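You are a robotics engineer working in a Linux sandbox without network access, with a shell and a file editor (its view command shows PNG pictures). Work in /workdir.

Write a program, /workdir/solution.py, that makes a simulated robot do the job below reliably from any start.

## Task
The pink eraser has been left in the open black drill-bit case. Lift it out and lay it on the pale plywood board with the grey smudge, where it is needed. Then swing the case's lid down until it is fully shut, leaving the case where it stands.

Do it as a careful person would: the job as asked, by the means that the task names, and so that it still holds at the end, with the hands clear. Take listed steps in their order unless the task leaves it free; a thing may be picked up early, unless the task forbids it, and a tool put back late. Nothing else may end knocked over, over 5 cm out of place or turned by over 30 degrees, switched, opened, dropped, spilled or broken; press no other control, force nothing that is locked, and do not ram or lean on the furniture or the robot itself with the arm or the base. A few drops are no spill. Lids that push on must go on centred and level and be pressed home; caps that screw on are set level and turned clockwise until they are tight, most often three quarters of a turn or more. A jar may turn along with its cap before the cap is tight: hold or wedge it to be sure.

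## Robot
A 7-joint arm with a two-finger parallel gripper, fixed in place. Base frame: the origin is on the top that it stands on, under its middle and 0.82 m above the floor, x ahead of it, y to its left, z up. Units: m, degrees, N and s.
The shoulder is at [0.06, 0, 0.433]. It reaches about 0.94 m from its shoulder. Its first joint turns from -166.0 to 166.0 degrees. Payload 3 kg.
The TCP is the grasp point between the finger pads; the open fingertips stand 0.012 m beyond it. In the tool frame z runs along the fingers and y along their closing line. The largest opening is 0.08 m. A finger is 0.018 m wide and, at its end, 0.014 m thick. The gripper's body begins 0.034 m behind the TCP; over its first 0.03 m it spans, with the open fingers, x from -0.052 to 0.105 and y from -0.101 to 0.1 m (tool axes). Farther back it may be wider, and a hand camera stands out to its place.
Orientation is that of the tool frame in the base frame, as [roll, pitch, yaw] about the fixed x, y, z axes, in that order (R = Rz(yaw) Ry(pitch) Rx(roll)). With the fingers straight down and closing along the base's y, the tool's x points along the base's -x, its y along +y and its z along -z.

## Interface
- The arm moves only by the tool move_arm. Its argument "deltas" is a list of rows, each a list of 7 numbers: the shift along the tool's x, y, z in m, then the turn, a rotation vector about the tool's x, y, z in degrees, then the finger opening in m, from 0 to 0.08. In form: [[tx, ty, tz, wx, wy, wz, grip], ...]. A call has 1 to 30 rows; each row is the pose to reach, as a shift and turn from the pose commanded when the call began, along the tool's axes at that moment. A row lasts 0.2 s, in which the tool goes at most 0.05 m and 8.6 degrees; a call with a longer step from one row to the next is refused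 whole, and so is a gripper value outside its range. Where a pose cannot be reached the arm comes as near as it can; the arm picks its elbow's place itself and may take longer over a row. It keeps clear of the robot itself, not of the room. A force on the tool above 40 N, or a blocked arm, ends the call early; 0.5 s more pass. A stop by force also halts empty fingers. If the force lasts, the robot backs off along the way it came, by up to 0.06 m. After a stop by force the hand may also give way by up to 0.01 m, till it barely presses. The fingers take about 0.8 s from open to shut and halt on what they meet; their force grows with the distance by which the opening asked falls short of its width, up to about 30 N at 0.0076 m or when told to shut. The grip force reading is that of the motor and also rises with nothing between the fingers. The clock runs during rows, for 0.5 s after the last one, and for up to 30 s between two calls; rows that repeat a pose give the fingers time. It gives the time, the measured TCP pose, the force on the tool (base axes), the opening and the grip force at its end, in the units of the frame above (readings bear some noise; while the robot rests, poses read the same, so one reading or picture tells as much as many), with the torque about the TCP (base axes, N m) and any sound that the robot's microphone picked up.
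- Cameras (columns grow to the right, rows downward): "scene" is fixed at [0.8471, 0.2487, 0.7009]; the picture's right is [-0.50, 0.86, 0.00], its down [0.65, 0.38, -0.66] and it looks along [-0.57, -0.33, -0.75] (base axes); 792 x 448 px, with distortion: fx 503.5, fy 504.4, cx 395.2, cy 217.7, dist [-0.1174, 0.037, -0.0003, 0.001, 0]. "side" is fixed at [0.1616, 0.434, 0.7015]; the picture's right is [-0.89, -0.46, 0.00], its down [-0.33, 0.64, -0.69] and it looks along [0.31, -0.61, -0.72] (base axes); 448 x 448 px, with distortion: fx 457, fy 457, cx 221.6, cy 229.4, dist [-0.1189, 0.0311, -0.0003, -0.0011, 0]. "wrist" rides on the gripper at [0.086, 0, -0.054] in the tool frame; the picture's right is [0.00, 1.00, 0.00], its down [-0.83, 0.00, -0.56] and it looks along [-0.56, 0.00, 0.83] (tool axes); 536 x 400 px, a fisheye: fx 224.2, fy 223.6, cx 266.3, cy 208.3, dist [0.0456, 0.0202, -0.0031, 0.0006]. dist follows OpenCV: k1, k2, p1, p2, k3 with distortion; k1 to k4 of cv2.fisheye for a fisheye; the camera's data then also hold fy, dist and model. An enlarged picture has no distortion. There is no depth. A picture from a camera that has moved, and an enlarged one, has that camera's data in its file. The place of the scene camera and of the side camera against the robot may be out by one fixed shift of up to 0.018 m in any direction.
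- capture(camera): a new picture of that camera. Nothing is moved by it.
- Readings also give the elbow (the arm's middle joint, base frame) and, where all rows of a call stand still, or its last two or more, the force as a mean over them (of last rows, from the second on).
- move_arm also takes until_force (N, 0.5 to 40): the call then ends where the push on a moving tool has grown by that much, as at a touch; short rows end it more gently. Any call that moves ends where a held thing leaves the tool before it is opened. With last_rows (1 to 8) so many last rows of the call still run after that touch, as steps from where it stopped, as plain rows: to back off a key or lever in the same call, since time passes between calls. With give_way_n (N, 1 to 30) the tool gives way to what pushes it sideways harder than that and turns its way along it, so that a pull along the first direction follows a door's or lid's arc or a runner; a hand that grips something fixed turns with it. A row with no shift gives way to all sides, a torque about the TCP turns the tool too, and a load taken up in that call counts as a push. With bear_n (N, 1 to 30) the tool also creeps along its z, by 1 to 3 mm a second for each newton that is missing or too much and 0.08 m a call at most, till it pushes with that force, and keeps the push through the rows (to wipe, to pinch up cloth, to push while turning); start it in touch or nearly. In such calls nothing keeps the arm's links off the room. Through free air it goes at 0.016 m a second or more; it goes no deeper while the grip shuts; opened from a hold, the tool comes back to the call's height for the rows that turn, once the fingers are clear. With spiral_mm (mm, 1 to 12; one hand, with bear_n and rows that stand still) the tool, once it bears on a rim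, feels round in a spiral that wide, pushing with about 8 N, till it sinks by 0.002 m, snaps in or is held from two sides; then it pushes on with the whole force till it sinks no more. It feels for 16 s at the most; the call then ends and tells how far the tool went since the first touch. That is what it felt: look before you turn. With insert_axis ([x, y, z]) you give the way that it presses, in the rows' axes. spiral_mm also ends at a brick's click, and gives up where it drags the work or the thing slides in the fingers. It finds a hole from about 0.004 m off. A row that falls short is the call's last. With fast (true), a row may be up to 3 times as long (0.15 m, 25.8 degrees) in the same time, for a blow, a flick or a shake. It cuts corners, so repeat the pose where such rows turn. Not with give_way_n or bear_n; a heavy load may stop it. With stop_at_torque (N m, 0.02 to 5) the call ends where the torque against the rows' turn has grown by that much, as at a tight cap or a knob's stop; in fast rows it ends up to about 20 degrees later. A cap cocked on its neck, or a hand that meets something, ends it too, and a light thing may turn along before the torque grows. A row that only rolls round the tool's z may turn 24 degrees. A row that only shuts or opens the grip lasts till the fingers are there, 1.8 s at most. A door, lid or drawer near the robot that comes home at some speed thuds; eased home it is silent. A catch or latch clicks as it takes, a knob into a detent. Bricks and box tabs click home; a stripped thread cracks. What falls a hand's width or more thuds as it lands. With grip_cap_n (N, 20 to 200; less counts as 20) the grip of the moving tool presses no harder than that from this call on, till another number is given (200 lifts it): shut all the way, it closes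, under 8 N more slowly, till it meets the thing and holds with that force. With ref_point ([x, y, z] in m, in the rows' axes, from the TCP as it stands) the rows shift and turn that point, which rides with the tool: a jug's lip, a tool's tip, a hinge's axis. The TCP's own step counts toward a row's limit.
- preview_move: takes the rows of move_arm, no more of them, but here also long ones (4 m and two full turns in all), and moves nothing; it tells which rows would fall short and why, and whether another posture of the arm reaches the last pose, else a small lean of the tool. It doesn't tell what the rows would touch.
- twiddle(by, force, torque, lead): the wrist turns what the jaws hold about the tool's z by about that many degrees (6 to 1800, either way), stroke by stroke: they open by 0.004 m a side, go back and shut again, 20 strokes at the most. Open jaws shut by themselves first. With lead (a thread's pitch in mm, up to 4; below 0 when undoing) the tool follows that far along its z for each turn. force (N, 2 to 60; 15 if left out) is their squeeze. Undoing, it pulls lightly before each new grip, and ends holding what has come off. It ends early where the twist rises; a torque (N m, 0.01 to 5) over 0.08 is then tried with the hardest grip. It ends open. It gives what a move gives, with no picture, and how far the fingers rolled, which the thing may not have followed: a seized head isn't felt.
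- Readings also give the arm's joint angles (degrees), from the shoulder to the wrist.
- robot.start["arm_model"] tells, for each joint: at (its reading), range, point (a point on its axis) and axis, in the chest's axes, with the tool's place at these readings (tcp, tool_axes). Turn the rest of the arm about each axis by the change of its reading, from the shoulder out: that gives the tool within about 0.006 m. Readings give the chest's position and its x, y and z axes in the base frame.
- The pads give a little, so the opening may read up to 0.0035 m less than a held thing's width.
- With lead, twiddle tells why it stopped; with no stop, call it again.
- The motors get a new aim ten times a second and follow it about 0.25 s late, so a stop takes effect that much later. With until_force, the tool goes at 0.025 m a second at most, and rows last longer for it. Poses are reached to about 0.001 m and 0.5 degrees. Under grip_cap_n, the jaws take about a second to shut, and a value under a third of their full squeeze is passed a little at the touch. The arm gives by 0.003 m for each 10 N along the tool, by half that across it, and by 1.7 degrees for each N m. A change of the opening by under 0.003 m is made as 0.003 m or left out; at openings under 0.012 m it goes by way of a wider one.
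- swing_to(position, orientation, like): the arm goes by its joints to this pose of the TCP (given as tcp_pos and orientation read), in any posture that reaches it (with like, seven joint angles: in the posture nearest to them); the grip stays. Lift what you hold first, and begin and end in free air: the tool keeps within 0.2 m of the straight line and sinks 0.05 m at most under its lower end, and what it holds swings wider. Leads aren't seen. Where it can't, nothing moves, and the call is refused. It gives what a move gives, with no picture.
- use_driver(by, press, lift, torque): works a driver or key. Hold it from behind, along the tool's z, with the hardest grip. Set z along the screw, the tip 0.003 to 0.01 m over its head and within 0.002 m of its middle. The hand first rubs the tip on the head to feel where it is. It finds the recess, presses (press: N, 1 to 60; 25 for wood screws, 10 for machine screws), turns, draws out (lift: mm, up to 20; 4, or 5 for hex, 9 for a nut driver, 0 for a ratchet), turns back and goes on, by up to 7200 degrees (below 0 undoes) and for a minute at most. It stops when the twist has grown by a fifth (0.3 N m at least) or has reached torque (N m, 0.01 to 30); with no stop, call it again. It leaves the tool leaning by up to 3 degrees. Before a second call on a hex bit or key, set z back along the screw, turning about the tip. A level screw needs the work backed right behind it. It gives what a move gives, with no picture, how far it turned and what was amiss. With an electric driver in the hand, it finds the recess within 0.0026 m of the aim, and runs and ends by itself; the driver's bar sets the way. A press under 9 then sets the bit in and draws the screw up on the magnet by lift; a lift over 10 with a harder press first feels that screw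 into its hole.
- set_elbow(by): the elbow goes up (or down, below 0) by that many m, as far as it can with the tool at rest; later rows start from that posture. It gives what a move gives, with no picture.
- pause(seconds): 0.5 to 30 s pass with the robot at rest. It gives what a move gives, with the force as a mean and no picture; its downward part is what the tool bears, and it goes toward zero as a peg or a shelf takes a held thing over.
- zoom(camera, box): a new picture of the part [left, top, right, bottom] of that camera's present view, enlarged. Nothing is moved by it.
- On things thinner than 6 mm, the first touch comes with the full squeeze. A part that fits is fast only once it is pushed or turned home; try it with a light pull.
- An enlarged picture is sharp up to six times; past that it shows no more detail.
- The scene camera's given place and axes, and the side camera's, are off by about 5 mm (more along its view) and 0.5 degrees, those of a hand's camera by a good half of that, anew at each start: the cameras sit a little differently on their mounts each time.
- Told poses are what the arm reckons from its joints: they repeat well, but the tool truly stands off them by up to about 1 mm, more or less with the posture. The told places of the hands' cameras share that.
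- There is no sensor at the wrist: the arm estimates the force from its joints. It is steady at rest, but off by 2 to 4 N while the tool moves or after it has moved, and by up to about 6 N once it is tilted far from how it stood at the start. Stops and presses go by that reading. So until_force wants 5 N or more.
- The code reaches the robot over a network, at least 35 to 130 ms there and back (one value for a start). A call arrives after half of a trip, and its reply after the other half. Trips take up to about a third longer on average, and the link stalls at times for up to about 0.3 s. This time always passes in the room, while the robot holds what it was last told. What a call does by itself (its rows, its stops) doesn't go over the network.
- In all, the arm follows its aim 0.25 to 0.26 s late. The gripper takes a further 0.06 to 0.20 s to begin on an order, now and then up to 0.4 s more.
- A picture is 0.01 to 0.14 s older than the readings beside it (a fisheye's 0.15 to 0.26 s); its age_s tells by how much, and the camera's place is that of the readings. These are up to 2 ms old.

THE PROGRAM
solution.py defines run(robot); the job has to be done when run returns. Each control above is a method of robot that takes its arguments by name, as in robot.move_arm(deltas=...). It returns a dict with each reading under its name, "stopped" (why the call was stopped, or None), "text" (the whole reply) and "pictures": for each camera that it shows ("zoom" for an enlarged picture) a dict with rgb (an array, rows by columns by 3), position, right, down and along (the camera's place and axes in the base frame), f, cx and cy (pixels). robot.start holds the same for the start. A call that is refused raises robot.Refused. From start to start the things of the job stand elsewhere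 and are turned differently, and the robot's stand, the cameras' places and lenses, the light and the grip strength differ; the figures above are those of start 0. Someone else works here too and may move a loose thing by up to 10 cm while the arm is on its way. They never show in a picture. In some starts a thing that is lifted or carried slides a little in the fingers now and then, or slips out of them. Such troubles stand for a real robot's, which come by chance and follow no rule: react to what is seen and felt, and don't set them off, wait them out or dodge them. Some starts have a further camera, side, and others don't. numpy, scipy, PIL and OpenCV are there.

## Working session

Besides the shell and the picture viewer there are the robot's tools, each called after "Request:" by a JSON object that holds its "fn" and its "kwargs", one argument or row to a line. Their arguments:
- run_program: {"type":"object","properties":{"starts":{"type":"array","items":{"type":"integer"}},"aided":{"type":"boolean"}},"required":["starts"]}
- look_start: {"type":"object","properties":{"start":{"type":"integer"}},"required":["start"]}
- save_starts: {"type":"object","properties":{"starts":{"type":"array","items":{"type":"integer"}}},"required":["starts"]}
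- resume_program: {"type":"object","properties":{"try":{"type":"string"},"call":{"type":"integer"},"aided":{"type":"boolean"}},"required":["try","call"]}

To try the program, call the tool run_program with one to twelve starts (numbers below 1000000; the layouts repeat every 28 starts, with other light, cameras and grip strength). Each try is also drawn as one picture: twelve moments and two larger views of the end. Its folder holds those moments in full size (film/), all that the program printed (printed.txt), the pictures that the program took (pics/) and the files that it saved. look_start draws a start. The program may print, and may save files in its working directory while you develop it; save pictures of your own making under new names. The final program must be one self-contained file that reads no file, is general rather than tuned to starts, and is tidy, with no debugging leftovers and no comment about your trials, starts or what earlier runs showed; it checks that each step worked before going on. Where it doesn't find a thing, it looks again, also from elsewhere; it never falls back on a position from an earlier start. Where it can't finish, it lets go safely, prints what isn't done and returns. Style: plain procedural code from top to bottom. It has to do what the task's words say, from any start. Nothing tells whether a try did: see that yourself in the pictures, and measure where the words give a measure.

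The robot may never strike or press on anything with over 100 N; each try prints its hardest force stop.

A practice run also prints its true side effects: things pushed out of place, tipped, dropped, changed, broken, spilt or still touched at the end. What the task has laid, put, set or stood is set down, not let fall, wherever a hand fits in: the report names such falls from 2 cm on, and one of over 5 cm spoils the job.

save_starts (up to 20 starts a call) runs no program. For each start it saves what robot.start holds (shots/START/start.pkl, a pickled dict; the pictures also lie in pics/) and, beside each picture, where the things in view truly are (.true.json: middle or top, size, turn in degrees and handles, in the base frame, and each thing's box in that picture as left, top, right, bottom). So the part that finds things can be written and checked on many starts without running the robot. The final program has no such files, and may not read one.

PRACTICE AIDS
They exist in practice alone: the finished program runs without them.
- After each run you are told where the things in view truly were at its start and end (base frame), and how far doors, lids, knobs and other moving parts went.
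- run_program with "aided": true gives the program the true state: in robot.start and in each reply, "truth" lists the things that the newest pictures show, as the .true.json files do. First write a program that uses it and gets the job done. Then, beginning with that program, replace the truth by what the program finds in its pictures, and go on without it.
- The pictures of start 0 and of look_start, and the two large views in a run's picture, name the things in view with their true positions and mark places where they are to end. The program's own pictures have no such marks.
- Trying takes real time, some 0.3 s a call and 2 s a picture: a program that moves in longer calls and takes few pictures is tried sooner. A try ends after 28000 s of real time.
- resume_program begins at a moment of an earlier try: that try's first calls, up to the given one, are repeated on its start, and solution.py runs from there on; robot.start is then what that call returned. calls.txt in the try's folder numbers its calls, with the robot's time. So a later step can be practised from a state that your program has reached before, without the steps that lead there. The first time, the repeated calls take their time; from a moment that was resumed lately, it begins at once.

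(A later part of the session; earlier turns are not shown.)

View /workdir/runs/012_start229/film.png

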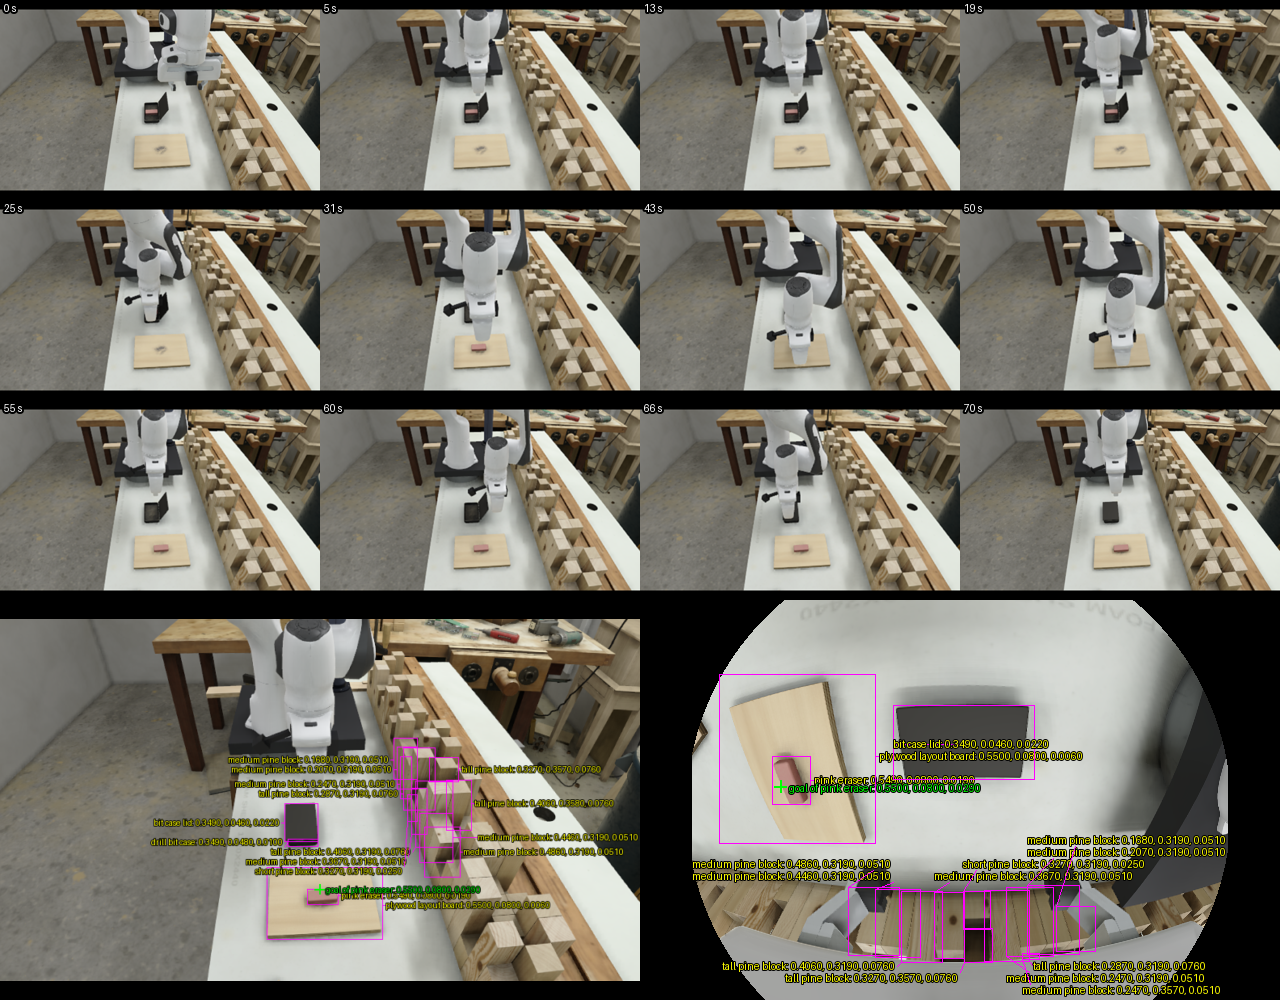

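Request:
{"fn": "run_program", "kwargs": {
  "starts": [231,232,233,234,235,236,237,238]
}}

```text
start 231: the program ran to its end; ended at 52 s after 36 calls; force stops 0; side effects: none; picture: runs/013_start231/film.png
truly, at the start (base frame, m): pink eraser middle [0.35, 0.05, 0.011], turned 90.0 degrees; plywood layout board middle [0.55, 0.08, 0.006], turned 90.0 degrees; bit case lid middle [0.35, 0.102, 0.049], turned to 120.2 degrees (shut 0.0, open 120.0); drill bit case middle [0.35, 0.05, 0.01], turned 0.0 degrees; tall pine block middle [0.605, 0.319, 0.076], turned 90.0 degrees; tall pine block middle [0.643, 0.319, 0.076], turned 90.0 degrees; medium pine block middle [0.566, 0.319, 0.051], turned 90.0 degrees; medium pine block middle [0.486, 0.319, 0.051], turned 90.0 degrees; short pine block middle [0.526, 0.319, 0.025], turned 90.0 degrees; medium pine block middle [0.446, 0.319, 0.051], turned 90.0 degrees; tall pine block middle [0.566, 0.357, 0.076], turned 90.0 degrees; tall pine block middle [0.406, 0.319, 0.076], turned 90.0 degrees; tall pine block middle [0.526, 0.358, 0.076], turned 90.0 degrees; tall pine block middle [0.72, 0.319, 0.076], turned 90.0 degrees; short pine block middle [0.681, 0.319, 0.025], turned 90.0 degrees; medium pine block middle [0.367, 0.319, 0.051], turned 90.0 degrees
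truly, at the end (base frame, m): pink eraser middle [0.552, 0.08, 0.019], turned 90.0 degrees; plywood layout board middle [0.551, 0.08, 0.006], turned 90.0 degrees; bit case lid middle [0.35, 0.047, 0.022], turned to -0.0 degrees (shut 0.0, open 120.0); drill bit case middle [0.35, 0.049, 0.01], turned -1.0 degrees; tall pine block middle [0.406, 0.319, 0.076], turned 90.0 degrees; tall pine block middle [0.287, 0.319, 0.076], turned 90.0 degrees; medium pine block middle [0.367, 0.319, 0.051], turned 90.0 degrees; short pine block middle [0.327, 0.319, 0.025], turned 90.0 degrees; medium pine block middle [0.446, 0.319, 0.051], turned 90.0 degrees; medium pine block middle [0.247, 0.319, 0.051], turned 90.0 degrees; tall pine block middle [0.327, 0.357, 0.076], turned 90.0 degrees; medium pine block middle [0.486, 0.319, 0.051], turned 90.0 degrees; tall pine block middle [0.406, 0.358, 0.076], turned 90.0 degrees; medium pine block middle [0.207, 0.319, 0.051], turned 90.0 degrees; medium pine block middle [0.247, 0.357, 0.051], turned 90.0 degrees; medium pine block middle [0.168, 0.319, 0.051], turned 90.0 degrees
truly, parts that move: bit case lid turns from 0 (shut) to 120 (open) degrees: 120.2 at the start, -0 to 120.2 on the way, -0 at the end
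The eraser lies on the board and the case is shut.

start 232: the program ran to its end; ended at 56 s after 36 calls; force stops 0; side effects: none; picture: runs/013_start232/film.png
truly, at the start (base frame, m): pink eraser middle [0.4, 0.0, 0.011], turned 90.0 degrees; plywood layout board middle [0.6, 0.03, 0.006], turned 90.0 degrees; bit case lid middle [0.4, 0.052, 0.049], turned to 120.2 degrees (shut 0.0, open 120.0); drill bit case middle [0.4, 0.0, 0.01], turned 0.0 degrees; tall pine block middle [0.337, 0.269, 0.076], turned 90.0 degrees; tall pine block middle [0.377, 0.307, 0.076], turned 90.0 degrees; tall pine block middle [0.457, 0.269, 0.076], turned 90.0 degrees; medium pine block middle [0.417, 0.269, 0.051], turned 90.0 degrees; tall pine block middle [0.457, 0.307, 0.076], turned 90.0 degrees; tall pine block middle [0.417, 0.346, 0.076], turned 90.0 degrees; medium pine block middle [0.337, 0.307, 0.051], turned 90.0 degrees; medium pine block middle [0.297, 0.269, 0.051], turned 90.0 degrees; tall pine block middle [0.297, 0.345, 0.076], turned 90.0 degrees; tall pine block middle [0.258, 0.307, 0.076], turned 90.0 degrees; medium pine block middle [0.297, 0.307, 0.051], turned 90.0 degrees; short pine block middle [0.377, 0.269, 0.025], turned 90.0 degrees
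truly, at the end (base frame, m): pink eraser middle [0.603, 0.029, 0.019], turned 89.0 degrees; plywood layout board middle [0.601, 0.03, 0.006], turned 90.0 degrees; bit case lid middle [0.399, -0.005, 0.022], turned to -0.0 degrees (shut 0.0, open 120.0); drill bit case middle [0.399, -0.003, 0.01], turned 0.0 degrees; tall pine block middle [0.457, 0.269, 0.076], turned 90.0 degrees; tall pine block middle [0.337, 0.269, 0.076], turned 90.0 degrees; medium pine block middle [0.417, 0.269, 0.051], turned 90.0 degrees; short pine block middle [0.377, 0.269, 0.025], turned 90.0 degrees; medium pine block middle [0.496, 0.269, 0.051], turned 90.0 degrees; medium pine block middle [0.297, 0.269, 0.051], turned 90.0 degrees; tall pine block middle [0.377, 0.307, 0.076], turned 90.0 degrees; medium pine block middle [0.536, 0.269, 0.051], turned 90.0 degrees; tall pine block middle [0.457, 0.307, 0.076], turned 90.0 degrees; medium pine block middle [0.258, 0.269, 0.051], turned 90.0 degrees; medium pine block middle [0.337, 0.307, 0.051], turned 90.0 degrees; medium pine block middle [0.297, 0.307, 0.051], turned 90.0 degrees
truly, parts that move: bit case lid turns from 0 (shut) to 120 (open) degrees: 120.2 at the start, -0 to 120.3 on the way, -0 at the end
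The eraser lies on the board and the case is shut.

start 233: the program ran to its end; ended at 50 s after 35 calls; force stops 0; side effects: none; picture: runs/013_start233/film.png
truly, at the start (base frame, m): pink eraser middle [0.4, 0.05, 0.011], turned 90.0 degrees; plywood layout board middle [0.6, 0.08, 0.006], turned 90.0 degrees; bit case lid middle [0.4, 0.102, 0.049], turned to 120.2 degrees (shut 0.0, open 120.0); drill bit case middle [0.4, 0.05, 0.01], turned 0.0 degrees; tall pine block middle [0.456, 0.319, 0.076], turned 90.0 degrees; tall pine block middle [0.456, 0.358, 0.076], turned 90.0 degrees; medium pine block middle [0.496, 0.319, 0.051], turned 90.0 degrees; tall pine block middle [0.377, 0.357, 0.076], turned 90.0 degrees; medium pine block middle [0.417, 0.319, 0.051], turned 90.0 degrees; tall pine block middle [0.417, 0.396, 0.076], turned 90.0 degrees; medium pine block middle [0.536, 0.319, 0.051], turned 90.0 degrees; tall pine block middle [0.576, 0.358, 0.076], turned 90.0 degrees; tall pine block middle [0.337, 0.319, 0.076], turned 90.0 degrees; tall pine block middle [0.616, 0.357, 0.076], turned 90.0 degrees; medium pine block middle [0.536, 0.396, 0.051], turned 90.0 degrees; short pine block middle [0.496, 0.357, 0.025], turned 90.0 degrees
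truly, at the end (base frame, m): pink eraser middle [0.603, 0.078, 0.019], turned 88.0 degrees; plywood layout board middle [0.6, 0.08, 0.006], turned 90.0 degrees; bit case lid middle [0.4, 0.047, 0.022], turned to -0.0 degrees (shut 0.0, open 120.0); drill bit case middle [0.4, 0.049, 0.01], turned 0.0 degrees; tall pine block middle [0.456, 0.319, 0.076], turned 90.0 degrees; tall pine block middle [0.337, 0.319, 0.076], turned 90.0 degrees; medium pine block middle [0.417, 0.319, 0.051], turned 90.0 degrees; short pine block middle [0.377, 0.319, 0.025], turned 90.0 degrees; medium pine block middle [0.496, 0.319, 0.051], turned 90.0 degrees; medium pine block middle [0.297, 0.319, 0.051], turned 90.0 degrees; tall pine block middle [0.377, 0.357, 0.076], turned 90.0 degrees; medium pine block middle [0.536, 0.319, 0.051], turned 90.0 degrees; tall pine block middle [0.456, 0.358, 0.076], turned 90.0 degrees; medium pine block middle [0.257, 0.319, 0.051], turned 90.0 degrees; medium pine block middle [0.297, 0.357, 0.051], turned 90.0 degrees; medium pine block middle [0.218, 0.319, 0.051], turned 90.0 degrees
truly, parts that move: bit case lid turns from 0 (shut) to 120 (open) degrees: 120.2 at the start, -0 to 120.2 on the way, -0 at the end
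The eraser lies on the board and the case is shut.

start 234: the program ran to its end; ended at 50 s after 35 calls; force stops 0; side effects: none; picture: runs/013_start234/film.png
truly, at the start (base frame, m): pink eraser middle [0.5, 0.0, 0.011], turned 90.0 degrees; plywood layout board middle [0.7, 0.03, 0.006], turned 90.0 degrees; bit case lid middle [0.5, 0.052, 0.049], turned to 120.2 degrees (shut 0.0, open 120.0); drill bit case middle [0.5, 0.0, 0.01], turned 0.0 degrees; tall pine block middle [0.437, 0.269, 0.076], turned 90.0 degrees; tall pine block middle [0.557, 0.269, 0.076], turned 90.0 degrees; medium pine block middle [0.517, 0.269, 0.051], turned 90.0 degrees; medium pine block middle [0.397, 0.269, 0.051], turned 90.0 degrees; short pine block middle [0.477, 0.269, 0.025], turned 90.0 degrees; medium pine block middle [0.596, 0.269, 0.051], turned 90.0 degrees; tall pine block middle [0.477, 0.307, 0.076], turned 90.0 degrees; medium pine block middle [0.358, 0.269, 0.051], turned 90.0 degrees; tall pine block middle [0.557, 0.307, 0.076], turned 90.0 degrees; medium pine block middle [0.636, 0.269, 0.051], turned 90.0 degrees; medium pine block middle [0.318, 0.269, 0.051], turned 90.0 degrees; medium pine block middle [0.437, 0.307, 0.051], turned 90.0 degrees
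truly, at the end (base frame, m): pink eraser middle [0.704, 0.032, 0.019], turned 91.0 degrees; plywood layout board middle [0.701, 0.03, 0.006], turned 90.0 degrees; bit case lid middle [0.5, -0.004, 0.022], turned to -0.0 degrees (shut 0.0, open 120.0); drill bit case middle [0.5, -0.002, 0.01], turned 0.0 degrees; tall pine block middle [0.557, 0.269, 0.076], turned 90.0 degrees; tall pine block middle [0.437, 0.269, 0.076], turned 90.0 degrees; medium pine block middle [0.517, 0.269, 0.051], turned 90.0 degrees; short pine block middle [0.477, 0.269, 0.025], turned 90.0 degrees; medium pine block middle [0.596, 0.269, 0.051], turned 90.0 degrees; medium pine block middle [0.397, 0.269, 0.051], turned 90.0 degrees; tall pine block middle [0.477, 0.307, 0.076], turned 90.0 degrees; medium pine block middle [0.636, 0.269, 0.051], turned 90.0 degrees; tall pine block middle [0.557, 0.307, 0.076], turned 90.0 degrees; medium pine block middle [0.358, 0.269, 0.051], turned 90.0 degrees; medium pine block middle [0.397, 0.307, 0.051], turned 90.0 degrees; medium pine block middle [0.318, 0.269, 0.051], turned 90.0 degrees
truly, parts that move: bit case lid turns from 0 (shut) to 120 (open) degrees: 120.2 at the start, -0 to 120.2 on the way, -0 at the end
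The eraser lies on the board and the case is shut.

start 235: the program ran to its end; ended at 50 s after 35 calls; force stops 0; side effects: none; picture: runs/013_start235/film.png
truly, at the start (base frame, m): pink eraser middle [0.4, 0.05, 0.011], turned 90.0 degrees; plywood layout board middle [0.6, 0.08, 0.006], turned 90.0 degrees; bit case lid middle [0.4, 0.102, 0.049], turned to 120.2 degrees (shut 0.0, open 120.0); drill bit case middle [0.4, 0.05, 0.01], turned 0.0 degrees; tall pine block middle [0.456, 0.319, 0.076], turned 90.0 degrees; medium pine block middle [0.496, 0.319, 0.051], turned 90.0 degrees; medium pine block middle [0.417, 0.319, 0.051], turned 90.0 degrees; medium pine block middle [0.536, 0.319, 0.051], turned 90.0 degrees; tall pine block middle [0.456, 0.358, 0.076], turned 90.0 degrees; tall pine block middle [0.337, 0.319, 0.076], turned 90.0 degrees; tall pine block middle [0.377, 0.357, 0.076], turned 90.0 degrees; short pine block middle [0.377, 0.319, 0.025], turned 90.0 degrees; tall pine block middle [0.576, 0.358, 0.076], turned 90.0 degrees; short pine block middle [0.576, 0.319, 0.025], turned 90.0 degrees; medium pine block middle [0.616, 0.319, 0.051], turned 90.0 degrees; short pine block middle [0.496, 0.357, 0.025], turned 90.0 degrees
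truly, at the end (base frame, m): pink eraser middle [0.602, 0.082, 0.019], turned 89.0 degrees; plywood layout board middle [0.6, 0.08, 0.006], turned 90.0 degrees; bit case lid middle [0.4, 0.045, 0.022], turned to -0.0 degrees (shut 0.0, open 120.0); drill bit case middle [0.4, 0.047, 0.01], turned -1.0 degrees; tall pine block middle [0.456, 0.319, 0.076], turned 90.0 degrees; tall pine block middle [0.337, 0.319, 0.076], turned 90.0 degrees; medium pine block middle [0.417, 0.319, 0.051], turned 90.0 degrees; short pine block middle [0.377, 0.319, 0.025], turned 90.0 degrees; medium pine block middle [0.496, 0.319, 0.051], turned 90.0 degrees; medium pine block middle [0.297, 0.319, 0.051], turned 90.0 degrees; tall pine block middle [0.377, 0.357, 0.076], turned 90.0 degrees; medium pine block middle [0.536, 0.319, 0.051], turned 90.0 degrees; tall pine block middle [0.456, 0.358, 0.076], turned 90.0 degrees; medium pine block middle [0.257, 0.319, 0.051], turned 90.0 degrees; medium pine block middle [0.337, 0.358, 0.051], turned 90.0 degrees; medium pine block middle [0.297, 0.357, 0.051], turned 90.0 degrees
truly, parts that move: bit case lid turns from 0 (shut) to 120 (open) degrees: 120.2 at the start, -0 to 120.3 on the way, -0 at the end
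The eraser lies on the board and the case is shut.

start 236: the program ran to its end; ended at 50 s after 35 calls; force stops 0; side effects: none; picture: runs/013_start236/film.png
truly, at the start (base frame, m): pink eraser middle [0.5, 0.05, 0.011], turned 90.0 degrees; plywood layout board middle [0.7, 0.08, 0.006], turned 90.0 degrees; bit case lid middle [0.5, 0.102, 0.049], turned to 120.2 degrees (shut 0.0, open 120.0); drill bit case middle [0.5, 0.05, 0.01], turned 0.0 degrees; tall pine block middle [0.318, 0.396, 0.076], turned 90.0 degrees; tall pine block middle [0.358, 0.357, 0.076], turned 90.0 degrees; tall pine block middle [0.278, 0.319, 0.076], turned 90.0 degrees; tall pine block middle [0.238, 0.357, 0.076], turned 90.0 degrees; tall pine block middle [0.397, 0.395, 0.076], turned 90.0 degrees; tall pine block middle [0.198, 0.357, 0.076], turned 90.0 degrees; medium pine block middle [0.278, 0.357, 0.051], turned 90.0 degrees; medium pine block middle [0.318, 0.319, 0.051], turned 90.0 degrees; tall pine block middle [0.437, 0.319, 0.076], turned 90.0 degrees; medium pine block middle [0.358, 0.319, 0.051], turned 90.0 degrees; medium pine block middle [0.397, 0.357, 0.051], turned 90.0 degrees; medium pine block middle [0.238, 0.396, 0.051], turned 90.0 degrees
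truly, at the end (base frame, m): pink eraser middle [0.704, 0.08, 0.019], turned 89.0 degrees; plywood layout board middle [0.701, 0.08, 0.006], turned 90.0 degrees; bit case lid middle [0.5, 0.047, 0.022], turned to -0.0 degrees (shut 0.0, open 120.0); drill bit case middle [0.5, 0.049, 0.01], turned 0.0 degrees; tall pine block middle [0.557, 0.319, 0.076], turned 90.0 degrees; tall pine block middle [0.437, 0.319, 0.076], turned 90.0 degrees; medium pine block middle [0.517, 0.319, 0.051], turned 90.0 degrees; short pine block middle [0.477, 0.319, 0.025], turned 90.0 degrees; medium pine block middle [0.596, 0.319, 0.051], turned 90.0 degrees; medium pine block middle [0.397, 0.319, 0.051], turned 90.0 degrees; tall pine block middle [0.477, 0.357, 0.076], turned 90.0 degrees; medium pine block middle [0.636, 0.319, 0.051], turned 90.0 degrees; tall pine block middle [0.557, 0.357, 0.076], turned 90.0 degrees; medium pine block middle [0.358, 0.319, 0.051], turned 90.0 degrees; medium pine block middle [0.437, 0.357, 0.051], turned 90.0 degrees; medium pine block middle [0.397, 0.357, 0.051], turned 90.0 degrees
truly, parts that move: bit case lid turns from 0 (shut) to 120 (open) degrees: 120.2 at the start, -0 to 120.4 on the way, -0 at the end
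The eraser lies on the board and the case is shut.

start 237: the program ran to its end; ended at 57 s after 36 calls; force stops 0; side effects: none; picture: runs/013_start237/film.png
truly, at the start (base frame, m): pink eraser middle [0.3, 0.0, 0.011], turned 90.0 degrees; plywood layout board middle [0.5, 0.03, 0.006], turned 90.0 degrees; bit case lid middle [0.3, 0.052, 0.049], turned to 120.2 degrees (shut 0.0, open 120.0); drill bit case middle [0.3, 0.0, 0.01], turned 0.0 degrees; tall pine block middle [0.555, 0.269, 0.076], turned 90.0 degrees; medium pine block middle [0.516, 0.269, 0.051], turned 90.0 degrees; tall pine block middle [0.593, 0.269, 0.076], turned 90.0 degrees; medium pine block middle [0.436, 0.269, 0.051], turned 90.0 degrees; tall pine block middle [0.356, 0.269, 0.076], turned 90.0 degrees; medium pine block middle [0.396, 0.269, 0.051], turned 90.0 degrees; short pine block middle [0.476, 0.269, 0.025], turned 90.0 degrees; tall pine block middle [0.476, 0.308, 0.076], turned 90.0 degrees; tall pine block middle [0.516, 0.307, 0.076], turned 90.0 degrees; tall pine block middle [0.67, 0.269, 0.076], turned 90.0 degrees; tall pine block middle [0.356, 0.308, 0.076], turned 90.0 degrees; medium pine block middle [0.317, 0.269, 0.051], turned 90.0 degrees
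truly, at the end (base frame, m): pink eraser middle [0.503, 0.03, 0.019], turned 89.0 degrees; plywood layout board middle [0.5, 0.03, 0.006], turned 90.0 degrees; bit case lid middle [0.3, -0.003, 0.022], turned to -0.0 degrees (shut 0.0, open 120.0); drill bit case middle [0.3, -0.001, 0.01], turned 0.0 degrees; tall pine block middle [0.356, 0.269, 0.076], turned 90.0 degrees; tall pine block middle [0.237, 0.269, 0.076], turned 90.0 degrees; medium pine block middle [0.317, 0.269, 0.051], turned 90.0 degrees; short pine block middle [0.277, 0.269, 0.025], turned 90.0 degrees; medium pine block middle [0.396, 0.269, 0.051], turned 90.0 degrees; medium pine block middle [0.197, 0.269, 0.051], turned 90.0 degrees; tall pine block middle [0.277, 0.307, 0.076], turned 90.0 degrees; medium pine block middle [0.436, 0.269, 0.051], turned 90.0 degrees; tall pine block middle [0.356, 0.308, 0.076], turned 90.0 degrees; medium pine block middle [0.157, 0.269, 0.051], turned 90.0 degrees; medium pine block middle [0.237, 0.308, 0.051], turned 90.0 degrees; short pine block middle [0.317, 0.308, 0.025], turned 90.0 degrees
truly, parts that move: bit case lid turns from 0 (shut) to 120 (open) degrees: 120.2 at the start, -0 to 120.3 on the way, -0 at the end
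The eraser lies on the board and the case is shut.

start 238: the program ran to its end; ended at 53 s after 35 calls; force stops 0; side effects: none; picture: runs/013_start238/film.png
truly, at the start (base frame, m): pink eraser middle [0.45, 0.05, 0.011], turned 90.0 degrees; plywood layout board middle [0.65, 0.08, 0.006], turned 90.0 degrees; bit case lid middle [0.45, 0.102, 0.049], turned to 120.2 degrees (shut 0.0, open 120.0); drill bit case middle [0.45, 0.05, 0.01], turned 0.0 degrees; tall pine block middle [0.387, 0.319, 0.076], turned 90.0 degrees; tall pine block middle [0.427, 0.357, 0.076], turned 90.0 degrees; tall pine block middle [0.347, 0.395, 0.076], turned 90.0 degrees; tall pine block middle [0.308, 0.357, 0.076], turned 90.0 degrees; tall pine block middle [0.467, 0.396, 0.076], turned 90.0 degrees; medium pine block middle [0.387, 0.357, 0.051], turned 90.0 degrees; medium pine block middle [0.347, 0.357, 0.051], turned 90.0 degrees; medium pine block middle [0.387, 0.396, 0.051], turned 90.0 degrees; tall pine block middle [0.268, 0.396, 0.076], turned 90.0 degrees; medium pine block middle [0.347, 0.319, 0.051], turned 90.0 degrees; tall pine block middle [0.507, 0.357, 0.076], turned 90.0 degrees; tall pine block middle [0.507, 0.319, 0.076], turned 90.0 degrees
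truly, at the end (base frame, m): pink eraser middle [0.652, 0.079, 0.019], turned 90.0 degrees; plywood layout board middle [0.65, 0.08, 0.006], turned 90.0 degrees; bit case lid middle [0.449, 0.046, 0.022], turned to -0.0 degrees (shut 0.0, open 120.0); drill bit case middle [0.449, 0.048, 0.01], turned 0.0 degrees; tall pine block middle [0.507, 0.319, 0.076], turned 90.0 degrees; tall pine block middle [0.387, 0.319, 0.076], turned 90.0 degrees; medium pine block middle [0.467, 0.319, 0.051], turned 90.0 degrees; short pine block middle [0.427, 0.319, 0.025], turned 90.0 degrees; medium pine block middle [0.546, 0.319, 0.051], turned 90.0 degrees; medium pine block middle [0.347, 0.319, 0.051], turned 90.0 degrees; tall pine block middle [0.427, 0.357, 0.076], turned 90.0 degrees; medium pine block middle [0.586, 0.319, 0.051], turned 90.0 degrees; tall pine block middle [0.507, 0.357, 0.076], turned 90.0 degrees; medium pine block middle [0.308, 0.319, 0.051], turned 90.0 degrees; medium pine block middle [0.387, 0.357, 0.051], turned 90.0 degrees; medium pine block middle [0.347, 0.357, 0.051], turned 90.0 degrees
truly, parts that move: bit case lid turns from 0 (shut) to 120 (open) degrees: 120.2 at the start, -0 to 120.3 on the way, -0 at the end
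The eraser lies on the board and the case is shut.
```

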